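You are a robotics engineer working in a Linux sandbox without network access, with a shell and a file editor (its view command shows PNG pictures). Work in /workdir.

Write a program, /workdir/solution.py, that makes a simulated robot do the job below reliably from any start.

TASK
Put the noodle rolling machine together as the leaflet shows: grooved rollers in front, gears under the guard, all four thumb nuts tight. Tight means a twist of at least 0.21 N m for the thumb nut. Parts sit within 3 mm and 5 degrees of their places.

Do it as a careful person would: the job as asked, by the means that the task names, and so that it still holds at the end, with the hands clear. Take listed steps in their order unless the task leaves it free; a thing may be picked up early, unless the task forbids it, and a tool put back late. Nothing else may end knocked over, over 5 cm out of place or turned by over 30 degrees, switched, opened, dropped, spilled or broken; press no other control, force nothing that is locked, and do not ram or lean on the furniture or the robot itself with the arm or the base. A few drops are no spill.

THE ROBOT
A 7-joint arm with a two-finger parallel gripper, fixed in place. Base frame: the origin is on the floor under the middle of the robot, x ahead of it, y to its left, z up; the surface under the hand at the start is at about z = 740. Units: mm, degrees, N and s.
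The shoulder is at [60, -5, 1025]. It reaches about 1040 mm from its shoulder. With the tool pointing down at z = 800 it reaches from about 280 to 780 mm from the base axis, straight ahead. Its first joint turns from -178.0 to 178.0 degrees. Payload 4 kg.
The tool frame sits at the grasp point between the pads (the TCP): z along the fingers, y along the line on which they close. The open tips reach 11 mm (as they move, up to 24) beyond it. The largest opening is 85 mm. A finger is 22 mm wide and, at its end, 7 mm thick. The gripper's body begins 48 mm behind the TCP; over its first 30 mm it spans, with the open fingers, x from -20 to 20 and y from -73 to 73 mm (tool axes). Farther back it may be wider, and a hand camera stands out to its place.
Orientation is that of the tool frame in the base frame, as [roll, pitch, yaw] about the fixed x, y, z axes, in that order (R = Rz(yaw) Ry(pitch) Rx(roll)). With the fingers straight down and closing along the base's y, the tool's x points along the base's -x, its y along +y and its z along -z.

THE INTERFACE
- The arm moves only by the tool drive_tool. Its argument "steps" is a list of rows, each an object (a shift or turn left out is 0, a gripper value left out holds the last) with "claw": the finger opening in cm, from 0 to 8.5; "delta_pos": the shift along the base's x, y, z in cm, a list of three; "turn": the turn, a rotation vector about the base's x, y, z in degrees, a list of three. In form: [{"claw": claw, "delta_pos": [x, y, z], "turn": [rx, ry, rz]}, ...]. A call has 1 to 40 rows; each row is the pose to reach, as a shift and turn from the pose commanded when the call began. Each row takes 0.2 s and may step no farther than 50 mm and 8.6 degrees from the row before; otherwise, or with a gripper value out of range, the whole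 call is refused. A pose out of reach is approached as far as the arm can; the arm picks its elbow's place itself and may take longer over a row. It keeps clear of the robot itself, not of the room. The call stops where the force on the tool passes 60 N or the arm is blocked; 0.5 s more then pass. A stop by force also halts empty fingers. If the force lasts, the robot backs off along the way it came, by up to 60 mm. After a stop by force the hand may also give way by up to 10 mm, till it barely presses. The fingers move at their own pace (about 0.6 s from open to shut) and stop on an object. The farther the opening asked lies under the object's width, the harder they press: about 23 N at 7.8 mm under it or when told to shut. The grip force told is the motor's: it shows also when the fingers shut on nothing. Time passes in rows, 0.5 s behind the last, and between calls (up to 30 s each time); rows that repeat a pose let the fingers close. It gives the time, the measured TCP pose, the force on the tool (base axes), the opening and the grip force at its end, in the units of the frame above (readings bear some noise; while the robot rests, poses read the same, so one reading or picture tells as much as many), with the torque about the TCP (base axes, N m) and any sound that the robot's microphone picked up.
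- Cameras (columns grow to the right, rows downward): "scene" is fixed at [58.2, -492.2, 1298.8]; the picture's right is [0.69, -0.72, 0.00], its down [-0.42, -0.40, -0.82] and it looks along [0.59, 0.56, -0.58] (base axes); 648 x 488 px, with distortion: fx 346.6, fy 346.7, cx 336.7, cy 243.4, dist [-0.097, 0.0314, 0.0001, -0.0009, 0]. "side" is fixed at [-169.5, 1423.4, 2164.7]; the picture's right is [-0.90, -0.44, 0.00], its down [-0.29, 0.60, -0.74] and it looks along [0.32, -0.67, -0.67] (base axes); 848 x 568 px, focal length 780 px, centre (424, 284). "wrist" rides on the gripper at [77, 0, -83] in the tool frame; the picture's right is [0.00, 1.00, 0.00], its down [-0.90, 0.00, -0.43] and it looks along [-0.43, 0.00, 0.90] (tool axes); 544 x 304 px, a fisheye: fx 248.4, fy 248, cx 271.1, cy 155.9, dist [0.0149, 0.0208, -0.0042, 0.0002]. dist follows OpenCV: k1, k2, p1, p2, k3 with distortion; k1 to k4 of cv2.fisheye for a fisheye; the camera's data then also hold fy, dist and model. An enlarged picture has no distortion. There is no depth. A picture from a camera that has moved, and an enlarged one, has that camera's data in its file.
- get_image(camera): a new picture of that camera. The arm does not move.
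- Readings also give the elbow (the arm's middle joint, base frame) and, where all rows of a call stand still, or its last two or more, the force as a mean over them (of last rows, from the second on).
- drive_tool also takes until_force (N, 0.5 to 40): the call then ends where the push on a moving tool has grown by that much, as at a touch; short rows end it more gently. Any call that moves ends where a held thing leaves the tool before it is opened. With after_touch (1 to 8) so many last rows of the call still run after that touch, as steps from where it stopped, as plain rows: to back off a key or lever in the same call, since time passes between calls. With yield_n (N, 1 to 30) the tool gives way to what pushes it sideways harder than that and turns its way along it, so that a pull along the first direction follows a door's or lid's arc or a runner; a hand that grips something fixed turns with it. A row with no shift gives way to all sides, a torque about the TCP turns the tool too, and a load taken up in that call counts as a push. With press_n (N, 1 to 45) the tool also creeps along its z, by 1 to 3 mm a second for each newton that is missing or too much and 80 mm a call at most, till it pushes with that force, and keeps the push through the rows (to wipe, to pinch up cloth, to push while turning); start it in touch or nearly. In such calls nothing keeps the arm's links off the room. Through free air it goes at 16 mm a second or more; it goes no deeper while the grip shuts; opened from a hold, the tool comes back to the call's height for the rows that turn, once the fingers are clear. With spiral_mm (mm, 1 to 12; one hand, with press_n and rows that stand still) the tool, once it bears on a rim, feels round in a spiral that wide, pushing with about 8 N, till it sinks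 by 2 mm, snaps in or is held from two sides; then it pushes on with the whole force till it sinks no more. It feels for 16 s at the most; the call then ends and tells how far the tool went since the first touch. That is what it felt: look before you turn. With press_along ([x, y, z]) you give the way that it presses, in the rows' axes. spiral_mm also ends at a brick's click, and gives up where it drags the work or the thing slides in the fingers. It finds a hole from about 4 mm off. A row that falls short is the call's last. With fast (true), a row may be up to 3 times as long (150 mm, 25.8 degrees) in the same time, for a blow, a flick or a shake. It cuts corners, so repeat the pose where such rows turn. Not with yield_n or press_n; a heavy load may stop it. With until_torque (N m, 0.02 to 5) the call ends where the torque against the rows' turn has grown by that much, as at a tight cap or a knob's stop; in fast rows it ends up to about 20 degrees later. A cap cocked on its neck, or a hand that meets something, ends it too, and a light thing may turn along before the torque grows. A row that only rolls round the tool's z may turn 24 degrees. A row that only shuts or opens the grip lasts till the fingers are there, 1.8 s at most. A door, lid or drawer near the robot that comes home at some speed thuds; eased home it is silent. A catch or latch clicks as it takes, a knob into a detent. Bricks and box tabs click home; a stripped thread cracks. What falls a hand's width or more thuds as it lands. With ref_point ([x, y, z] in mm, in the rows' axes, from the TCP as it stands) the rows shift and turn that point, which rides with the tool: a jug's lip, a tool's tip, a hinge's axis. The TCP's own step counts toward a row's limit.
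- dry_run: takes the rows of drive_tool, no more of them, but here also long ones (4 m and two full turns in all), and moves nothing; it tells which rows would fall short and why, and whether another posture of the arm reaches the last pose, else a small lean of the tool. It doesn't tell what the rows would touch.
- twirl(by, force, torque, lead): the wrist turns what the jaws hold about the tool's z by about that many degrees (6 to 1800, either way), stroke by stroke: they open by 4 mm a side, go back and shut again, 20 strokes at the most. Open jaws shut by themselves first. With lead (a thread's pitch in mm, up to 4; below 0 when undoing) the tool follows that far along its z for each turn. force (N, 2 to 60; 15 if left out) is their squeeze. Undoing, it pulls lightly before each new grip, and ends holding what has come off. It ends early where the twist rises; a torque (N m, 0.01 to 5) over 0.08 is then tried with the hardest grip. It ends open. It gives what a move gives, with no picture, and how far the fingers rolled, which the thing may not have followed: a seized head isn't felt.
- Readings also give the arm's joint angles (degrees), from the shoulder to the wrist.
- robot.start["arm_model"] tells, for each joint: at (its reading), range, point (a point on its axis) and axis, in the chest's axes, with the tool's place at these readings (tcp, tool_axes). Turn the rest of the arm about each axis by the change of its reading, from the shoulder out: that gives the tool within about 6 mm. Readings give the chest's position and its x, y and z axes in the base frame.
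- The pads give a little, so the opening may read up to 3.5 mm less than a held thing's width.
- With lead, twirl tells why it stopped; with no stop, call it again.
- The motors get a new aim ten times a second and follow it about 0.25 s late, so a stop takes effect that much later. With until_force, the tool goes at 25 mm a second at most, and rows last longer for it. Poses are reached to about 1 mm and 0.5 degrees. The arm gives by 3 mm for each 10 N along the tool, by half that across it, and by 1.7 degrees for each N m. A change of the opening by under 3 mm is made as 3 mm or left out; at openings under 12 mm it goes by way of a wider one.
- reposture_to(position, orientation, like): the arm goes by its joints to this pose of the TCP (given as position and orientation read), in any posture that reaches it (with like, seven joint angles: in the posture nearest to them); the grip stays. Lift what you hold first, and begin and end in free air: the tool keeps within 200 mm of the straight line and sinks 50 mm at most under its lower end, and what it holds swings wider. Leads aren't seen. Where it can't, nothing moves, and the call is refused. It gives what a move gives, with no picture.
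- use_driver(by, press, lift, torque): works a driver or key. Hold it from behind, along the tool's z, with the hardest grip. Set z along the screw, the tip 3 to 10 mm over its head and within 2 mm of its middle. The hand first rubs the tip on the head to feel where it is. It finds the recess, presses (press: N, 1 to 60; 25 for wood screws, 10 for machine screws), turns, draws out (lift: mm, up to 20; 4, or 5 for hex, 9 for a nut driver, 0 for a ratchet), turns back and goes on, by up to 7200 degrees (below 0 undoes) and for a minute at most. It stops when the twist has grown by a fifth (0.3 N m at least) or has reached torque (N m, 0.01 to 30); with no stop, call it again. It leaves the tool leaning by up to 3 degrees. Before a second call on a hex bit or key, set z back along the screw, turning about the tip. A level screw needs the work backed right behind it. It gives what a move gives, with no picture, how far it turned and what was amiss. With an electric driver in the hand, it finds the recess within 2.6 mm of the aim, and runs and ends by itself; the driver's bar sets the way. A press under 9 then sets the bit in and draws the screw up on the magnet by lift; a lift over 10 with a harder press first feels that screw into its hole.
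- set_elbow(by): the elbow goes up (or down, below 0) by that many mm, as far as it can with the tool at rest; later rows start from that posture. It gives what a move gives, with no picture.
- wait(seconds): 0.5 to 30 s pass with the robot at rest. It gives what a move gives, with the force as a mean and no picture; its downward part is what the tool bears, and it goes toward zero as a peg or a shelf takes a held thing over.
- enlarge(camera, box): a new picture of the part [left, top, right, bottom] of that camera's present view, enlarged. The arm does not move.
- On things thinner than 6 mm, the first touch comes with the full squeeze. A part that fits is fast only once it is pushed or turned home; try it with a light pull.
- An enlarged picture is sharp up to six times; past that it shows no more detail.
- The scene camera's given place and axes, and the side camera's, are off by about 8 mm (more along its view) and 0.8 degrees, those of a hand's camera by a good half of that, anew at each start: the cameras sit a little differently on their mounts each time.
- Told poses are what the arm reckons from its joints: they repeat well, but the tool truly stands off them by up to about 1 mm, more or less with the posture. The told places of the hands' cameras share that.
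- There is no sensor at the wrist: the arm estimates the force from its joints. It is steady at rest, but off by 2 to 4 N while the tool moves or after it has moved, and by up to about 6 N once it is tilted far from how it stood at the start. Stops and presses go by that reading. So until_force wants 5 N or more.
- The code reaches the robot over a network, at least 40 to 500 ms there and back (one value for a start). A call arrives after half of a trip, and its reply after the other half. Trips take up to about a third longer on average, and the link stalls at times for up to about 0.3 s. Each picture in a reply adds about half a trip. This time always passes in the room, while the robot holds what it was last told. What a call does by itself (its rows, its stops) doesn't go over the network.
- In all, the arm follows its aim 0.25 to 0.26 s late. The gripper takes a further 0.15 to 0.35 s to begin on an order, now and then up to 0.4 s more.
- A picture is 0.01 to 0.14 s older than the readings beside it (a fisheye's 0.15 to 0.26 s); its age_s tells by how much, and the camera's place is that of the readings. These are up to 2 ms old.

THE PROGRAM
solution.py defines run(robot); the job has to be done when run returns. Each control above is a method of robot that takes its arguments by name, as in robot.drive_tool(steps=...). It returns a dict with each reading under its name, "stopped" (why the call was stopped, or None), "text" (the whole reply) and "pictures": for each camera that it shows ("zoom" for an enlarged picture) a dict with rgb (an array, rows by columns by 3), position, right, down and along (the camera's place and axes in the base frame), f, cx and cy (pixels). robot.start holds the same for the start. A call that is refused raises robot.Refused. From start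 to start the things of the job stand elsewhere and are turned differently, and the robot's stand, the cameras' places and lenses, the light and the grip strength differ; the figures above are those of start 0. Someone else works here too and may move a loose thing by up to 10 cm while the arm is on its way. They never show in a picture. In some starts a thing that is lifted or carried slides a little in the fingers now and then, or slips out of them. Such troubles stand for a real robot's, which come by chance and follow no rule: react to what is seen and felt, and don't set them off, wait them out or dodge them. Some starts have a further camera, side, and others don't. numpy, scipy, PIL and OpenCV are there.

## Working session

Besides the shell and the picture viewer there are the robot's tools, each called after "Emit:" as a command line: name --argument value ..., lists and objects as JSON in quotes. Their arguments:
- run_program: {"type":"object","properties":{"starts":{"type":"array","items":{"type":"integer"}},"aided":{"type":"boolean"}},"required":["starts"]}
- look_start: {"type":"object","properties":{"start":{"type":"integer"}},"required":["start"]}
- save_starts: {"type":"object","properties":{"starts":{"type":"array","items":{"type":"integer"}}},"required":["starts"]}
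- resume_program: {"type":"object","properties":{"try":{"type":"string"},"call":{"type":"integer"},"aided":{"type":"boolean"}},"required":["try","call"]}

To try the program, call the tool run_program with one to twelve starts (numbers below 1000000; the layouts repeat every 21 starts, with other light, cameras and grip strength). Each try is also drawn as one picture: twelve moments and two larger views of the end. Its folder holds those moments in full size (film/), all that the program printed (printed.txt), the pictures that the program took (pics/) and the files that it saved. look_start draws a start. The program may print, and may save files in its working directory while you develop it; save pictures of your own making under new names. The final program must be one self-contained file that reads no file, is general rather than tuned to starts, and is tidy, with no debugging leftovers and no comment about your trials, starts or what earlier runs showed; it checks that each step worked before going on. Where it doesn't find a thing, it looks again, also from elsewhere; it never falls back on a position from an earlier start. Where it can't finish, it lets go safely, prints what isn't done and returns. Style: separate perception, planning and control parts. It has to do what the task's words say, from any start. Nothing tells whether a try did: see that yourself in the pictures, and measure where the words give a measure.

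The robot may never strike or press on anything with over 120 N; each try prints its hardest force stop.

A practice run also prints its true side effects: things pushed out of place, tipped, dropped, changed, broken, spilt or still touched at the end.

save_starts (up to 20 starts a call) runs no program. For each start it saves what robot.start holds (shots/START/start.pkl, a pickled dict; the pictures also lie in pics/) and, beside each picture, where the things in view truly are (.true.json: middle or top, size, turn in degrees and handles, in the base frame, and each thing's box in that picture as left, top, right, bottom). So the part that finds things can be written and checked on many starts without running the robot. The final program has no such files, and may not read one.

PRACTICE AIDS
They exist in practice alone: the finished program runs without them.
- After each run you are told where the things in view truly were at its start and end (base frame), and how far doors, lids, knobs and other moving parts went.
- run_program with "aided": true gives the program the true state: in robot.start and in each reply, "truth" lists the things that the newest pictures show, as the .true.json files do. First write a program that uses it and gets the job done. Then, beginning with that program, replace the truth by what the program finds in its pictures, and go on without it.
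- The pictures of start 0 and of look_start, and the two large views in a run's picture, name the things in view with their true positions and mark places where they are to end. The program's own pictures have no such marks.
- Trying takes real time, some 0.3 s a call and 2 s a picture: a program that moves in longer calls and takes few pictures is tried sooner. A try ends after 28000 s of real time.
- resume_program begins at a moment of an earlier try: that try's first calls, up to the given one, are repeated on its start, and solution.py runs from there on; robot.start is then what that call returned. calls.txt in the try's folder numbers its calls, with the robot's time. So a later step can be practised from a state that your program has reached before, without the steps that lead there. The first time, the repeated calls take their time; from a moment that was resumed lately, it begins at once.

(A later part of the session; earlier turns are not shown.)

```bash
cd /workdir; cat src/c_vision.py; cat dev/t_plan.py dev/x_dev.py dev/x_run.py dev/b.sh dev/build.py dev/lib.py
```

```text
# ======================================================================================
# Perception: pictures, fitting shapes to them, and finding things
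# ======================================================================================

BENCH_COLOUR = np.array([186.0, 158.0, 112.0])


def rise(value, low, high):
    return np.clip((value - low) / (high - low), 0.0, 1.0)


def nearest_pixel(image, pixels, *layer):
    columns = np.clip(np.rint(pixels[..., 0]), 0, image.shape[1] - 1).astype(int)
    rows = np.clip(np.rint(pixels[..., 1]), 0, image.shape[0] - 1).astype(int)
    return image[(rows, columns) + layer]


class View:
    """A picture without distortion, its camera's pose, and the shapes that stand before the lens."""

    def __init__(self, rgb, focal, centre, pose, screens=(), gain=1.0):
        self.rgb, self.focal, self.centre, self.pose = rgb, focal, np.array(centre, float), pose
        self.screens, self.gain = list(screens), gain
        self.size = np.array(rgb.shape[1::-1])
        self.tone = cv2.GaussianBlur(np.sqrt(255.0 * rgb.astype(np.float32)), (0, 0), 0.8)
        self.cache = {}

    @property
    def eye(self):
        return self.pose[:3, 3]

    def project(self, points):
        local = apply(inverse(self.pose), points)
        return local[..., :2] / np.maximum(local[..., 2:], 1.0) * self.focal + self.centre

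    def contains(self, pixels, border=3):
        return ((pixels >= border) & (pixels < self.size - border)).all(-1)

    def grain(self, point):
        """The size of a pixel at a point."""
        return max(apply(inverse(self.pose), point)[2], 20.0) / self.focal

    def shrunk(self, factor):
        if factor <= 1:
            return self
        if factor not in self.cache:
            rgb = cv2.resize(self.rgb, None, fx=1 / factor, fy=1 / factor, interpolation=cv2.INTER_AREA)
            self.cache[factor] = View(rgb, self.focal / factor, (self.centre + 0.5) / factor - 0.5, self.pose)
        small = self.cache[factor]
        small.pose, small.screens, small.gain = self.pose, self.screens, self.gain
        return small

    def shows(self, points, others=()):
        """Which points are in the picture and not behind the hand or one of the other things."""
        seen = self.contains(self.project(points))
        for shape, pose in self.screens + list(others):
            if not seen.any():
                break
            local, eye = apply(inverse(pose), points[seen]), apply(inverse(pose), self.eye)
            to_middle = shape.middle - eye
            if to_middle @ to_middle - (unit(local - eye) @ to_middle).max() ** 2 < (shape.radius + 2) ** 2:
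                seen[seen] = ~shape.hides(eye, local, 0.8)
        return seen

    def vacant(self, others):
        """1 for the pixels that neither the hand nor one of the known things takes up."""
        mask = np.ones(self.rgb.shape[:2], np.uint8)
        for shape, pose in self.screens + list(others):
            for solid in shape.solids:
                corners = apply(pose, solid.wire(1000 if isinstance(solid, Box) else solid.radius / 2))
                if apply(inverse(self.pose), corners)[:, 2].min() > 2:
                    cv2.fillConvexPoly(mask, cv2.convexHull(np.rint(self.project(corners)).astype(np.int32)), 0)
        mask[[0, -1]] = mask[:, [0, -1]] = 0
        return mask

    def paint(self, name):
        """How well each pixel matches a named colour, from 0 to 1."""
        if "red" not in self.cache:
            red, green, blue = cv2.split(cv2.GaussianBlur(self.rgb, (0, 0), 0.7).astype(np.float32)
                                         * np.float32(self.gain) + 6)
            warm, yellow = np.log(red / green), np.log(green / blue)
            light = (red + green + blue) / (BENCH_COLOUR.sum() + 18)
            tint, redness = yellow + 0.5 * np.abs(warm), warm - 0.6 * yellow
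            plain = rise(tint, 0.37, 0.31)
            self.cache.update(
                red=rise(redness, 0.10, 0.25), green=rise(warm, -0.05, -0.2),
                brass=rise(yellow, 0.42, 0.58) * rise(redness, 0.1, 0.0) * rise(warm, -0.15, -0.05),
                pale=plain * rise(light, 0.45, 0.65), grey=rise(tint, 0.30, 0.20) * rise(light, 0.5, 0.7),
                dark=np.maximum(plain * rise(light, 0.95, 0.7), rise(light, 0.42, 0.3) * rise(np.abs(warm), 0.5, 0.35)),
                wood=rise(np.hypot(warm - 0.15, 0.7 * (yellow - 0.34)), 0.1, 0.06) * rise(light, 0.3, 0.4))
        return self.cache[name]

    def contours(self):
        """How strong an edge runs through or next to each pixel, for eight directions of its normal."""
        if "contours" not in self.cache:
            dx, dy = (cv2.Sobel(self.tone, cv2.CV_32F, *order, scale=0.25) for order in ((1, 0), (0, 1)))
            layers = []
            for angle in np.arange(8) * np.pi / 8:
                across = np.linalg.norm(dx * np.cos(angle) + dy * np.sin(angle), axis=2)
                along = np.linalg.norm(dy * np.cos(angle) - dx * np.sin(angle), axis=2)
                strength = np.maximum(across - along, 0).astype(np.float32) ** 2
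                layers.append(cv2.blur(cv2.dilate(strength / (strength + 100), np.ones((3, 3))), (3, 3)))
            self.cache["contours"] = np.stack(layers, 2)
        return self.cache["contours"]


class Tracing:
    """The edges of a posed shape in one view: where they should lie, and the contrast across them."""

    def __init__(self, shape, pose, view, others, reach):
        points, tangents, self.silhouette, _ = shape.outline(apply(inverse(pose), view.eye))
        points, tangents = apply(pose, points), tangents @ pose[:3, :3].T
        seen = view.shows(points, others)
        self.view, self.points, self.silhouette = view, points[seen], self.silhouette[seen]
        self.pixels = view.project(self.points)
        along = unit(view.project(self.points + 0.1 * tangents[seen]) - self.pixels)
        self.normals = along[:, ::-1] * [-1, 1]
        self.weights = np.where(self.silhouette, 1.0, 0.4)
        self.offsets = np.arange(-reach, reach + 0.1, 0.5)
        self.contrast = np.zeros((0, len(self.offsets)))
        if seen.any():
            steps = np.arange(-reach - 0.5, reach + 0.6, 0.5)[None, :, None] * self.normals[:, None]
            lines = [(self.pixels[:, None] + steps + side * along[:, None]).astype(np.float32) for side in (-1.5, 0, 1.5)]
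            profile = sum(cv2.remap(view.tone, line, None, cv2.INTER_CUBIC, borderMode=cv2.BORDER_REPLICATE)
                          for line in lines) / 3
            self.contrast = np.linalg.norm(profile[:, 2:] - profile[:, :-2], axis=2)

    def slopes(self, pivot):
        """How far each edge moves across itself for each of the six motions of a pivot frame."""
        motions = [pivot @ twist(0.01 * row) @ inverse(pivot) for row in np.eye(6)]
        return np.column_stack([((self.view.project(apply(m, self.points)) - self.pixels) * self.normals).sum(1)
                                for m in motions]) / 0.01

    def matches(self):
        """The offset and the trust of the picture's edge that goes with each sample."""
        before, peak, after = self.contrast[:, :-2], self.contrast[:, 1:-1], self.contrast[:, 2:]
        offsets, reach = self.offsets[1:-1], self.offsets[-1]
        merit = np.sqrt(peak) * ((peak >= before) & (peak > after) & (peak > 2.5))
        best = np.arange(len(peak)), (merit * np.exp(-1.1 * (offsets / reach) ** 2)).argmax(1)
        fine = offsets + 0.25 * (before - after) / np.minimum(before - 2 * peak + after, -1e-6)
        return np.where(merit[best] > 0, fine[best], 0.0), np.minimum(merit[best] ** 2 / 10, 1.0)


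def rough_fit(shape, pose, views, pivot, spread, others=()):
    """Searches the whole spread of poses for the one that lays the most edges on edges."""
    random = np.random.default_rng(0)
    for _ in range(2):
        sway = 2.2 * (np.max(spread[:3]) + 0.7 * np.radians(np.max(spread[3:])) * shape.radius)
        middle = apply(pose, shape.middle)
        small = [view.shrunk(int(np.clip(sway / view.grain(middle) / 22 + 0.7, 1, 4))) for view in views]
        reach = int(np.clip(max(sway / view.grain(middle) for view in small), 6, 40))
        tracings = [Tracing(shape, pose, view, others, reach) for view in small]
        thin = slice(None, None, 1 + sum(len(t.points) for t in tracings) // 500)
        slopes = np.vstack([t.slopes(pivot) for t in tracings])[thin]
        if len(slopes) < 10:
            return pose
        power = np.vstack([t.contrast for t in tracings])[thin].astype(np.float32) ** 2
        power = power / (power + 50) * np.concatenate([t.weights for t in tracings])[thin, None]
        best = np.zeros((1, 6))
        for level in range(4):
            width = max(1, int(reach / 2 ** (level + 1)))
            eased = cv2.blur(cv2.dilate(power, np.ones((1, width | 1))), ((width + 1) | 1, 1))
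            tried = np.vstack([best, best[random.integers(len(best), size=1200)]
                               + random.normal(size=(1200, 6)) * spread * 0.45 ** level])
            columns = np.clip(np.rint(2 * (tried @ slopes.T + reach)), 0, 4 * reach).astype(int)
            merit = eased[np.arange(len(slopes)), columns].mean(1) - 0.004 * ((tried / spread) ** 2).sum(1)
            best = tried[np.argsort(-merit)[:10]]
        pose = pivot @ twist(best[0]) @ inverse(pivot) @ pose
        spread = 0.3 * spread
    return pose


def weigh(tracing, reach):
    offsets, trust = tracing.matches()
    weights = trust * tracing.weights / (1 + (4 * offsets / reach) ** 2)
    return offsets, weights * min(1.0, 150 / max(len(offsets), 1)) / 0.5 ** 2


def fine_fit(bodies, views, pivot, spread, others=(), change=np.zeros(6), reaches=(5, 4, 3, 2.5, 2.5)):
    """The motion that best lays the edges of some (shape, pose) pairs, moved as one, on the pictures' edges.

    They move about the pivot frame, by about the spread (three shifts, three turns).
    """
    stiffness = np.array(spread, float) ** -2
    for reach in reaches:
        normal, right = np.diag(stiffness), -change * stiffness
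        posed = [(shape, pivot @ twist(change) @ inverse(pivot) @ pose) for shape, pose in bodies]
        for view, (k, body) in itertools.product(views, enumerate(posed)):
            tracing = Tracing(*body, view, list(others) + posed[:k] + posed[k + 1:], reach)
            slopes, (offsets, weights) = tracing.slopes(pivot), weigh(tracing, reach)
            normal, right = normal + (slopes.T * weights) @ slopes, right + slopes.T @ (weights * offsets)
        change = untwist(twist(np.linalg.solve(normal, right)) @ twist(change))
    return pivot @ twist(change) @ inverse(pivot)


def fit(shape, pose, views, pivot, spread, others=()):
    """The pose, within about the spread of a guess, that best explains the pictures' edges."""
    rough = rough_fit(shape, pose, views, pivot, np.array(spread, float), others)
    change = untwist(inverse(pivot) @ rough @ inverse(pose) @ pivot)
    return fine_fit([(shape, pose)], views, pivot, spread, others, change) @ pose


def skin_in_sight(shape, pose, eye, count):
    """About so many skin points that face the eye and have a colour of their own, and those colours."""
    eye = apply(inverse(pose), eye)
    facing = (unit(eye - shape.skin[:, :3]) * shape.skin[:, 3:]).sum(1)
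    chance = np.random.default_rng(0).random(len(facing))
    rows = np.flatnonzero((facing > chance) & (shape.colours != "steel"))
    rows = rows[::1 + len(rows) // (2 * count)]
    rows = rows[~shape.hides(eye, shape.skin[rows, :3] + 0.5 * shape.skin[rows, 3:], 0.0)]
    return apply(pose, shape.skin[rows, :3]), shape.colours[rows]


def edge_support(shape, pose, view, others):
    """For each sample of the silhouette, how well an edge of the picture lies on it."""
    tracing = Tracing(shape, pose, view, others, 3)
    offsets, trust = tracing.matches()
    return (np.minimum(2 * trust, 1) * rise(np.abs(offsets), 1.8, 0.8))[tracing.silhouette]


def agreement(shape, pose, views, others=()):
    """How well a posed shape explains the pictures, from 0 to 1, by its edges and by its colours."""
    edges, colours = [], []
    for view in views:
        view = view.shrunk(int(np.clip(0.45 / view.grain(apply(pose, shape.middle)), 1, 4)))
        edges += list(edge_support(shape, pose, view, others))
        points, names = skin_in_sight(shape, pose, view.eye, 150)
        seen = view.shows(points, others)
        colours += [nearest_pixel(view.paint(name), pixel) for name, pixel in zip(names[seen], view.project(points[seen]))]
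    if len(edges) < 15 or len(colours) < 5:
        return 0.0
    return float(np.mean(edges) * min(1.0, np.mean(colours) / 0.7))


def coarse(shape, view, point):
    """The view, made as coarse as a search for the shape allows."""
    return view.shrunk(int(np.clip(max(shape.radius / 45, 0.8) / view.grain(point) + 0.5, 1, 5)))


@functools.lru_cache(maxsize=None)
def aspect(shape, colour, eye):
    """A few skin points of a colour, and a few silhouette points with their tangents, as an eye sees them."""
    skin, names = skin_in_sight(shape, np.eye(4), np.array(eye), 40)
    points, tangents, silhouette, _ = shape.outline(np.array(eye))
    rows = np.flatnonzero(silhouette)[::1 + silhouette.sum() // 80]
    return skin[names == colour], points[rows], tangents[rows]


def sweep(shape, colour, rests, view, spots, vacant):
    """Tries each resting pose at each spot on the bench; gives (merit, pose) for the likeliest ones."""
    paint, contours = view.paint(colour) * vacant, view.contours() * vacant[..., None]
    to_camera, found = inverse(view.pose), []
    cells = np.unique(np.floor(spots[:, :2] / 80), axis=0, return_inverse=True)[1].ravel()

    def lookup(points, steps):
        x, y, z = (points[:, k].astype(np.float32) + steps[:, k, None] for k in range(3))
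        scale = view.focal / np.maximum(z, 1)
        columns, rows = (np.clip(u * scale + (middle + 0.5), 0, size - 1).astype(np.int32)
                         for u, middle, size in zip((x, y), view.centre.tolist(), view.size.tolist()))
        return rows, columns

    for cell in range(cells.max() + 1):
        places = spots[cells == cell]
        anchor = places.mean(0)
        steps = ((places - anchor) @ to_camera[:3, :3].T).astype(np.float32)
        for rest in rests:
            local = to_camera @ moved(rest, anchor)
            skin, points, tangents = aspect(shape, colour, tuple(np.round(-local[:3, 3] @ local[:3, :3] / 50) * 50))
            pixels = lookup(apply(local, skin), steps)
            inside = paint[pixels].sum(1) / np.maximum(vacant[pixels].sum(1), 0.6 * len(skin) + 1)
            likely = np.flatnonzero(inside > 0.55)
            if len(likely):
                points, tangents = apply(local, points), tangents @ local[:3, :3].T
                along = tangents[:, :2] - points[:, :2] * tangents[:, 2:] / points[:, 2:]
                layers = np.rint(np.arctan2(along[:, 0], -along[:, 1]) / (np.pi / 8)).astype(int) % 8
                pixels = lookup(points, steps[likely])
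                edges = contours[pixels + (layers,)].sum(1) / np.maximum(vacant[pixels].sum(1), 0.75 * len(points))
                merit = 0.5 * inside[likely] + edges
                found.append((merit.max(), moved(rest, places[likely[merit.argmax()]])))
    return sorted(found, key=lambda item: -item[0])
from lib import *
KN={k.name:k for k in PARTS}
bases=pickle.load(open('bases.pkl','rb'))
def scene_of(i):
    f=f'found{i}.pkl'; d=pickle.load(open(f,'rb')); sc=Scene(level_frame(d['M'])); sc.limits=np.array([d['xr'],d['yr']]); sc.leaflet=d['leaflet']; sc.unseen=[]
    KK=dict(KN); KK.update({k.name:k for k in (RACK,STAND)})
    for n,T in d['things']: (sc.parts if n in KN else sc.holders).append(Thing(KK[n],T))
    return sc
if __name__=='__main__':
  for i in map(int,sys.argv[1:]):
    sc=scene_of(i); seats=seats_of_leaflet(); out=f'{i}: '
    for seat in seats:
        for k in range(4):
            if not sc.loose(seat.kind): out+=f' [{seat.name} missing]'; break
            t0=time.time(); m=plan_move(sc,seat,seats); dt=time.time()-t0
            if m is None: out+=f' [{seat.name} NONE {dt:.0f}s]'; break
            a,b=m.part.pose@m.grasp.tool,m.goal@m.grasp.tool
            la,lb=angle_between(a[:3,2],-Z),angle_between(b[:3,2],-Z)
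            if m.seat is None or la>5 or lb>5 or dt>2 or m.opening-m.grasp.width<14: out+=f' [{seat.name}: {m.part.kind.name if m.seat is None else ""}{"->bench" if m.seat is None else ""} w{m.grasp.width:.0f}+{m.opening-m.grasp.width:.0f} lean {la:.0f}/{lb:.0f} {dt:.0f}s]'
            m.part.pose=m.goal
            if m.seat: m.part.pose=m.goal@inverse(seat.let_go) if seat.kind in (GUARD,FEED_TABLE) else m.goal; m.part.fitted=True; seat.part=m.part; break
            
        if seat.kind is NUT and seat.part: seat.part.pose=sc.machine@seat.pose
    print(out,flush=True)
import pickle, os, traceback
np.set_printoptions(precision=2, suppress=True, linewidth=250)
COUNT=[0]; CALLS=[0]; LOG=[]
def note(*a):
    LOG.append(' '.join(str(x) for x in a)); open('log.txt','a').write('[%d] %s\n'%(CALLS[0],LOG[-1]))
KINDS={k.name:k for k in PARTS+[RACK,STAND]}
SHAPES={id(k.shape):k.name for k in KINDS.values()}; SHAPES[id(BASE)]='base'; SHAPES[id(LEAFLET)]='leaflet'
def dump(tag,views,bodies,others=()):
    os.makedirs('d',exist_ok=True)
    for v in views:
        COUNT[0]+=1; name='d/%03d_%d_%s'%(COUNT[0],CALLS[0],tag)
        pk=lambda L:[(SHAPES.get(id(s)),p) for s,p in L if id(s) in SHAPES]
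        pickle.dump(dict(png=cv2.imencode('.png',v.rgb)[1],f=v.focal,c=v.centre,pose=v.pose,gain=v.gain,tool=v.screens[0][1],opening=2*abs(v.screens[0][0].solids[2].middle[1])-7.3,bodies=pk(bodies),others=pk(others)),open(name+'.pkl','wb'))
class Counted:
    def __init__(s,r): s.r=r; s.start=r.start; s.Refused=r.Refused
    def __getattr__(s,n):
        f=getattr(s.r,n)
        def g(**k):
            CALLS[0]+=1; out=f(**k)
            snd=[l for l in out.get('text','').splitlines() if 'sound' in l.lower() or 'heard' in l.lower()]
            if snd: note('   SOUND',snd)
            if 'joint angles' in out and n!='enlarge': open('q.txt','a').write('%d %s t=%.1f %s %s q=%s el=%s F=%s w=%s %s\n'%(CALLS[0],n,out['time_s'],out['position'],out['orientation'],out['joint angles'],out['elbow'],out['force'],out['gripper_width'],out['stopped'] or ''))
            return out
        return g
def save_state(job):
    sc=job.scene; idx={id(p):i for i,p in enumerate(sc.parts)}
    os.makedirs('s',exist_ok=True)
    pickle.dump(dict(machine=sc.machine,limits=sc.limits,leaflet=sc.leaflet,parts=[(p.kind.name,p.pose,p.fitted) for p in sc.parts],holders=[(p.kind.name,p.pose,False) for p in sc.holders],
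        seats=[idx.get(id(s.part)) for s in job.seats],mount=job.camera.mount,gain=job.camera.gain,lens=job.camera.lens,reply={k:v for k,v in job.arm.reply.items() if k!='pictures'},calls=CALLS[0]),open('s/%d.pkl'%CALLS[0],'wb'))
def load_state(robot,path):
    d=pickle.load(open(path,'rb')); job=Job.__new__(Job); job.arm=Arm(robot); job.arm.reply=d['reply']
    cam=job.camera=HandCamera.__new__(HandCamera); cam.arm,cam.lens,cam.mount,cam.gain=job.arm,d['lens'],d['mount'],d['gain']
    sc=job.scene=Scene(d['machine']); sc.limits,sc.leaflet,sc.unseen=d['limits'],d['leaflet'],[]
    sc.parts=[Thing(KINDS[n],p,f) for n,p,f in d['parts']]; sc.holders=[Thing(KINDS[n],p) for n,p,f in d['holders']]
    job.seats=seats_of_leaflet(); job.held=job.hold=None
    for s,i in zip(job.seats,d['seats']): s.part=None if i is None else sc.parts[i]
    CALLS[0]=d['calls']
    return job
def run(robot):
    robot=Counted(robot)
    try:
        if RESUME: job=load_state(robot,RESUME)
        else:
            job=Job(robot); job.measure_base(); job.survey()
            note('missing',[(k.name,job.scene.missing(k)) for k in KINDS.values() if job.scene.missing(k)])
        for seat in job.seats:
            if seat.part is None:
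                save_state(job); job.fill(seat)
        save_state(job)
    except Exception:
        note(traceback.format_exc()[-700:]); note(job.arm.reply['text'][:400])
    print(LOG[-1][:200])
#!/bin/bash
# b.sh [runfile] [state]
cd /workdir; echo "RESUME=$([ -n "$2" ] && echo "'/workdir/runs/$2'" || echo None)" > dev/x_cfg.py; python dev/build.py dev/x_dev.py dev/x_cfg.py dev/${1:-x_run.py}
import glob,sys,re
final='final' in sys.argv
parts=[open(f).read() for f in sorted(glob.glob('/workdir/src/[a-y]_*.py'))]
extra=[a for a in sys.argv[1:] if a.endswith('.py')]
s=''.join(parts)+''.join('\n\n'+open(e).read() for e in extra)
if final: s=''.join(l for l in s.splitlines(True) if not l.rstrip().endswith('# DEV'))
open('/workdir/solution.py','w').write(s); compile(s,'solution.py','exec'); print(len(s.splitlines()),'lines')
import glob,pickle,sys,time,json,os
import numpy as np
sys.path.insert(0,'/workdir/dev')
for f in sorted(glob.glob('/workdir/src/[a-y]_*.py')): exec(compile(open(f).read(),f,'exec'))
from mont import mont
np.set_printoptions(precision=2,suppress=True,linewidth=160)
def draw(v,items,scale=1.0,flip=True,others=()):
    im=cv2.resize(v.rgb,None,fx=scale,fy=scale,interpolation=cv2.INTER_CUBIC)
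    for sh,T in items:
        P,_,sil,_=sh.outline(apply(inverse(T),v.eye)); P=apply(T,P); ok=v.shows(P,others)
        for u,s in zip((v.project(P[ok])+0.5)*scale-0.5,sil[ok]):
            cv2.circle(im,(int(u[0]*16),int(u[1]*16)),11,(0,255,255) if s else (0,0,255),-1,cv2.LINE_AA,4)
    return im[::-1,::-1].copy() if flip else im
def truth(i):
    T={}
    for f in glob.glob(f'/workdir/shots/{i}/pics/*.true.json'):
        for k in json.load(open(f))['things']: T[(k['name'],tuple(k['centre']))]=k
    return list(T.values())
def fixed_view(p):
    K=np.array([[p['f'],0,p['cx']],[0,p['f'],p['cy']],[0,0,1]])
    rgb=cv2.undistort(p['rgb'],K,np.array(p['dist'])) if 'dist' in p else p['rgb']
    return View(rgb,p['f'],(p['cx'],p['cy']),frame(p['position'],p['right'],p['down'],p['along']))
def ortho(v,T,xr,yr,z,s=1.0):
    A,B=np.meshgrid(np.arange(yr[1],yr[0],-1/s),np.arange(xr[1],xr[0],-1/s))
    m=v.project(apply(T,np.stack([B,A,np.full_like(A,z)],-1))).astype(np.float32)
    return cv2.remap(v.rgb,m,None,cv2.INTER_LINEAR)
def load_survey(path):
    d=pickle.load(open(path,'rb'))
    d['views']=[View(rgb,f,c,pose,[(hand_shape(85),tool)],d['gain']) for rgb,f,c,pose,tool in d['views']]
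    return d
SH={'side frame':frame_shape(),'clamp bar':bar_shape(),'bearing block':block_shape(),'thumb nut':nut_shape(),'grooved roller':roller_shape('brass'),'smooth roller':roller_shape('grey'),'drive roller':roller_shape('grey',True),'gear guard':guard_shape(),'feed table':feed_table_shape(),'hand wheel':wheel_shape()}
def truth_poses(i):
    out=[]
    for k in truth(i):
        sh=SH[k['name']]; out.append((k['name'],shift(*k['centre'])@turn(Z,k['yaw'])@shift(*-sh.middle)))
    return out
def surveys():
    out={}
    for f in sorted(glob.glob('/workdir/runs/*/survey.pkl')): out[int(f.split('start')[1].split('/')[0])]=f
    return out
BYNAME={k.name:k.shape for k in PARTS+[RACK,STAND]}; BYNAME.update(base=BASE,leaflet=LEAFLET)
def load_dump(f):
    d=pickle.load(open(f,'rb')); v=View(cv2.imdecode(d['png'],1),d['f'],d['c'],d['pose'],[(hand_shape(round(d['opening'])),d['tool'])],d['gain'])
    return v,[(BYNAME[n],p) for n,p in d['bodies']],[(BYNAME[n],p) for n,p in d['others']]
def note(*a): pass
def dump(*a): pass
```

```bash
cd /workdir/dev; export OMP_NUM_THREADS=1; (timeout 550 python t_plan.py 0 1 2 4 5 > /tmp/p1.txt 2>&1 &) ; timeout 550 python t_plan.py 7 8 14 17 19 > /tmp/p2.txt 2>&1; sleep 5; cat /tmp/p1.txt /tmp/p2.txt
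```

```text
0:  [front left block:  w25+14 lean 0/0 0s] [rear left block:  w25+14 lean 0/0 0s] [front right block:  w25+14 lean 0/0 0s] [rear right block:  w25+14 lean 15/15 0s] [right bar:  w18+14 lean 15/15 0s] [feed table: feed table->bench w2+14 lean 30/30 0s] [gear guard:  w19+14 lean 0/6 0s] [hand wheel: hand wheel->bench w14+14 lean 59/33 1s]
1:  [front left block:  w25+14 lean 0/0 1s] [rear left block:  w25+14 lean 0/0 1s] [front right block:  w25+14 lean 0/0 1s] [rear right block:  w25+6 lean 0/0 0s] [left bar:  w18+9 lean 0/0 0s] [gear guard: gear guard->bench w19+14 lean 35/35 0s] [gear guard:  w19+14 lean 0/6 0s] [hand wheel:  w16+14 lean 33/5 0s]
2:  [drive roller:  w32+14 lean 12/0 0s] [front left block:  w25+14 lean 0/0 1s] [rear left block:  w25+14 lean 0/0 1s] [front right block:  w25+14 lean 15/15 1s] [rear right block:  w25+14 lean 0/0 1s] [feed table: feed table->bench w53+14 lean 60/60 0s] [gear guard:  w19+14 lean 0/6 0s] [hand wheel: hand wheel->bench w24+14 lean 37/76 0s]
4:  [drive roller:  w32+14 lean 12/0 0s] [front left block:  w25+14 lean 0/0 2s] [rear left block:  w25+9 lean 0/0 2s] [front right block:  w25+14 lean 0/0 1s] [rear right block: hand wheel->bench w16+14 lean 4/5 1s] [rear right block:  w25+14 lean 0/0 0s] [feed table: feed table->bench w2+14 lean 30/30 0s] [gear guard:  w19+14 lean 20/21 0s]
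5:  [drive roller:  w32+14 lean 12/0 0s] [front left block:  w25+14 lean 0/0 2s] [rear left block:  w25+14 lean 0/0 2s] [front right block:  w25+14 lean 15/15 2s] [rear right block: bearing block->bench w22+14 lean 0/0 10s] [rear right block:  w25+14 lean 0/0 0s] [feed table: feed table->bench w53+14 lean 60/60 0s] [gear guard:  w19+14 lean 0/6 0s] [hand wheel:  w16+14 lean 28/0 0s]
7:  [left frame: feed table->bench w2+14 lean 15/15 1s] [right frame:  w18+14 lean 10/10 0s] [drive roller:  w32+14 lean 24/0 0s] [front left block:  w25+14 lean 0/0 0s] [rear left block:  w25+14 lean 0/0 0s] [front right block:  w25+14 lean 0/0 0s] [rear right block missing] [feed table:  w53+14 lean 30/30 0s] [gear guard:  w19+14 lean 0/6 0s] [hand wheel:  w16+9 lean 42/5 0s]
8:  [right frame:  w18+14 lean 10/10 0s] [drive roller:  w32+14 lean 12/0 0s] [front left block:  w25+14 lean 0/0 1s] [rear left block:  w25+14 lean 0/0 0s] [front right block:  w25+14 lean 0/0 0s] [rear right block:  w25+14 lean 0/0 0s] [feed table: feed table->bench w2+14 lean 30/30 0s] [gear guard: gear guard->bench w19+14 lean 20/20 0s] [gear guard:  w19+14 lean 0/6 0s] [hand wheel:  w16+14 lean 6/0 0s]
14:  [right frame:  w18+14 lean 20/20 0s] [drive roller:  w32+14 lean 24/0 0s] [front left block:  w25+14 lean 0/0 1s] [rear left block:  w25+14 lean 0/0 0s] [front right block:  w25+14 lean 0/0 0s] [rear right block:  w25+14 lean 0/0 0s] [feed table: feed table->bench w53+14 lean 45/45 0s] [gear guard:  w19+14 lean 0/6 0s] [hand wheel NONE 2s]
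17:  [left frame: feed table->bench w2+14 lean 0/0 1s] [drive roller:  w32+14 lean 24/0 0s] [front left block:  w25+14 lean 0/0 0s] [rear left block:  w25+14 lean 0/0 0s] [front right block:  w25+14 lean 0/0 0s] [rear right block:  w25+14 lean 15/15 0s] [feed table:  w53+14 lean 15/15 0s] [gear guard NONE 0s] [hand wheel:  w16+14 lean 19/0 0s]
19:  [lower rear roller:  w32+14 lean 12/12 0s] [drive roller:  w32+14 lean 24/0 0s] [front left block:  w25+14 lean 0/0 2s] [rear left block:  w25+14 lean 0/0 2s] [front right block:  w25+14 lean 0/0 2s] [rear right block: bearing block->bench w22+14 lean 15/15 11s] [rear right block:  w25+14 lean 0/0 0s] [feed table: feed table->bench w53+14 lean 60/60 0s] [gear guard:  w19+14 lean 0/6 0s] [hand wheel NONE 0s]
```

```bash
cd /workdir; cat dev/x_exp.py; cat dev/t_knurl.py; ls runs | tail -12; tail -25 runs/021_start1/log.txt | cut -c1-260; tail -12 runs/021_start1/q.txt | cut -c1-220
```

```text
def twist_now(arm,n):
    v=[]
    for i in range(n): arm.reply=arm.robot.wait(seconds=0.5); v.append(arm.reply['torque'][2])
    return np.round(v,2)
def run(robot):
    robot=Counted(robot); job=load_state(robot,RESUME); arm=job.arm
    seat=next(s for s in job.seats if s.part is None)
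    c=apply(job.scene.machine,place_of(seat.pose))
    t=moved(turn(Z,70)@OUTWARD,c+[0,0,2+tip_reach(29)])
    arm.aim(t,np.zeros(3)); arm.raise_elbow()
    for k,limit in enumerate((None,None,None,None,0.25,0.25,0.35,0.35,0.45,0.45,0.6)):
        a=twist_now(arm,1); arm.set_opening(0); t0=arm.tool
        arm.drive([arm.tool@turn(Z,j) for j in np.arange(1,12)*1.2],**({'until_torque':limit} if limit else {}))
        first=arm.reply['torque'][2]; st=arm.reply['stopped']; g=gap(t0,arm.tool)[1]; b=twist_now(arm,3)
        arm.set_opening(36); note(limit,'before',a,'end',first,b,'open',twist_now(arm,1),'turned %.1f %.1f'%(g,gap(t0,arm.tool)[1]),bool(st))
from lib import *
run=glob.glob(f'/workdir/runs/{sys.argv[1]}*')[0]; rows=[]; prev=None
for f in sorted(glob.glob(f'{run}/d/*_nut.pkl')):
    v,B,O=load_dump(f); p=B[0][1] if B else shift(434.4,79.2,860)
    p=fit(NUT.shape,p,[v.shrunk(2)],p,(1,1,1,.05,.05,.01))
    yaw=bearing(v.screens[0][1][:3,0]); a=np.radians(np.arange(-55,55,0.5)+yaw)
    r=np.linspace(13,15,12)[:,None]
    pts=np.stack([r*np.cos(a),r*np.sin(a),np.full((12,len(a)),14.2)],-1)+place_of(p)
    strip=cv2.remap(v.tone.mean(2),v.project(pts).astype(np.float32),None,cv2.INTER_LINEAR); rows.append(strip); rows.append(np.full((2,len(a)),255))
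    s=strip.min(0); s=s-cv2.blur(s[None],(45,1))[0]
    amp=[np.sum(s*np.exp(-1j*n*a)) for n in (13,14,15,16)]
    print(os.path.basename(f)[:7],'yaw %.1f'%yaw,np.abs(amp).round(0),"phase14 %.1f"%(np.degrees(-np.angle(amp[1]))/14))
cv2.imwrite('/workdir/pics/a.png',cv2.resize(np.clip(np.vstack(rows)*1.5,0,255).astype(np.uint8),None,fx=2,fy=2))
010_start4
011_start1
012_start1
013_start1
014_start1
015_start1
016_start1
017_start1
018_start1
019_start1
020_start1
021_start1
[338] None before [-0.03] end 0.3 [0.31 0.26 0.28] open [-0.06] turned 12.5 13.2 False
[346] None before [-0.06] end 0.14 [0.02 0.06 0.07] open [-0.08] turned 12.6 13.1 False
[354] None before [-0.08] end 0.0 [ 0.   -0.37 -0.31] open [-0.07] turned 13.3 13.1 False
[362] None before [-0.07] end 0.06 [-0.17 -0.08  0.07] open [-0.17] turned 12.5 13.3 False
[370] 0.25 before [-0.17] end -0.13 [-0.12  0.03  0.29] open [0.02] turned 0.5 0.2 True
[378] 0.25 before [0.02] end 0.19 [ 0.19  0.17 -0.14] open [0.02] turned 13.1 13.4 False
[386] 0.35 before [0.03] end 0.34 [ 0.28  0.23 -0.06] open [-0.14] turned 12.3 13.0 False
[394] 0.35 before [-0.14] end -0.19 [ 0.03 -0.1  -0.01] open [-0.07] turned 0.2 0.3 True
[402] 0.45 before [-0.07] end 0.02 [ 0.14 -0.11  0.01] open [-0.01] turned 0.6 0.3 True
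[410] 0.45 before [0.] end 0.16 [0.14 0.12 0.02] open [0.02] turned 12.8 13.2 False
[418] 0.6 before [0.02] end 0.27 [-0.01  0.19 -0.15] open [0.03] turned 12.9 13.4 False
407 wait t=855.1 [434.8, 78.9, 885.4] [-179.9, -0.2, -22.9] q=[28.8, 22.6, 22.6, 113.1, -11.8, 46.3, -22.5] el=[207.2, 74.0, 1412.1] F=[-0.8, 1.1, -0.7] w=28.8 
408 wait t=856.2 [434.8, 78.9, 885.4] [-179.9, -0.2, -23.0] q=[28.8, 22.6, 22.7, 113.1, -11.8, 46.3, -22.5] el=[207.2, 74.0, 1412.1] F=[-1.5, 1.0, -0.6] w=28.8 
409 drive_tool t=857.7 [434.8, 78.9, 885.5] [-179.9, -0.2, -23.0] q=[28.8, 22.6, 22.7, 113.1, -11.8, 46.3, -22.6] el=[207.2, 74.0, 1412.1] F=[-0.9, 1.2, -0.7] w=35.5 
410 wait t=858.8 [434.8, 78.9, 885.4] [-179.9, -0.2, -23.0] q=[28.8, 22.6, 22.7, 113.1, -11.8, 46.3, -22.6] el=[207.2, 74.0, 1412.1] F=[-0.8, 1.2, -0.7] w=35.5 
411 wait t=859.9 [434.8, 78.9, 885.4] [-179.9, -0.2, -23.0] q=[28.8, 22.6, 22.7, 113.1, -11.8, 46.3, -22.6] el=[207.2, 74.0, 1412.1] F=[-0.8, 1.2, -0.7] w=35.5 
412 drive_tool t=861.5 [434.8, 78.9, 885.5] [-179.9, -0.2, -23.0] q=[28.8, 22.6, 22.7, 113.1, -11.8, 46.3, -22.6] el=[207.2, 74.0, 1412.1] F=[-1.4, 1.2, 1.2] w=28.8 
413 drive_tool t=864.7 [434.8, 78.7, 885.5] [-179.9, -0.2, -35.9] q=[31.2, 22.9, 25.9, 113.2, -13.4, 46.5, -33.8] el=[205.2, 81.0, 1410.9] F=[-0.1, 0.6, -0.9] w=28.1 
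414 wait t=865.8 [434.8, 78.7, 885.5] [-179.9, -0.2, -36.2] q=[31.2, 22.9, 25.9, 113.2, -13.4, 46.5, -34.0] el=[205.2, 81.0, 1410.9] F=[-1.4, 0.4, 0.9] w=28.1 
415 wait t=867.0 [434.8, 78.7, 885.5] [-179.9, -0.2, -36.3] q=[31.2, 22.9, 25.9, 113.2, -13.5, 46.6, -34.1] el=[206.1, 80.8, 1411.1] F=[-0.2, 1.1, -0.9] w=28.1 
416 wait t=868.1 [434.8, 78.7, 885.5] [-179.9, -0.2, -36.4] q=[31.2, 22.9, 25.9, 113.2, -13.5, 46.6, -34.2] el=[206.1, 80.8, 1411.1] F=[-1.4, 0.5, 1.0] w=28.1 
417 drive_tool t=869.6 [434.8, 78.7, 885.5] [-179.9, -0.2, -36.4] q=[31.2, 22.9, 25.9, 113.2, -13.5, 46.6, -34.2] el=[206.1, 80.8, 1411.1] F=[-0.3, 0.8, -0.9] w=36.0 
418 wait t=870.8 [434.8, 78.7, 885.5] [-179.9, -0.2, -36.4] q=[31.2, 22.9, 25.9, 113.2, -13.5, 46.6, -34.2] el=[206.1, 80.8, 1411.1] F=[-0.3, 0.9, -0.8] w=36.0 
```

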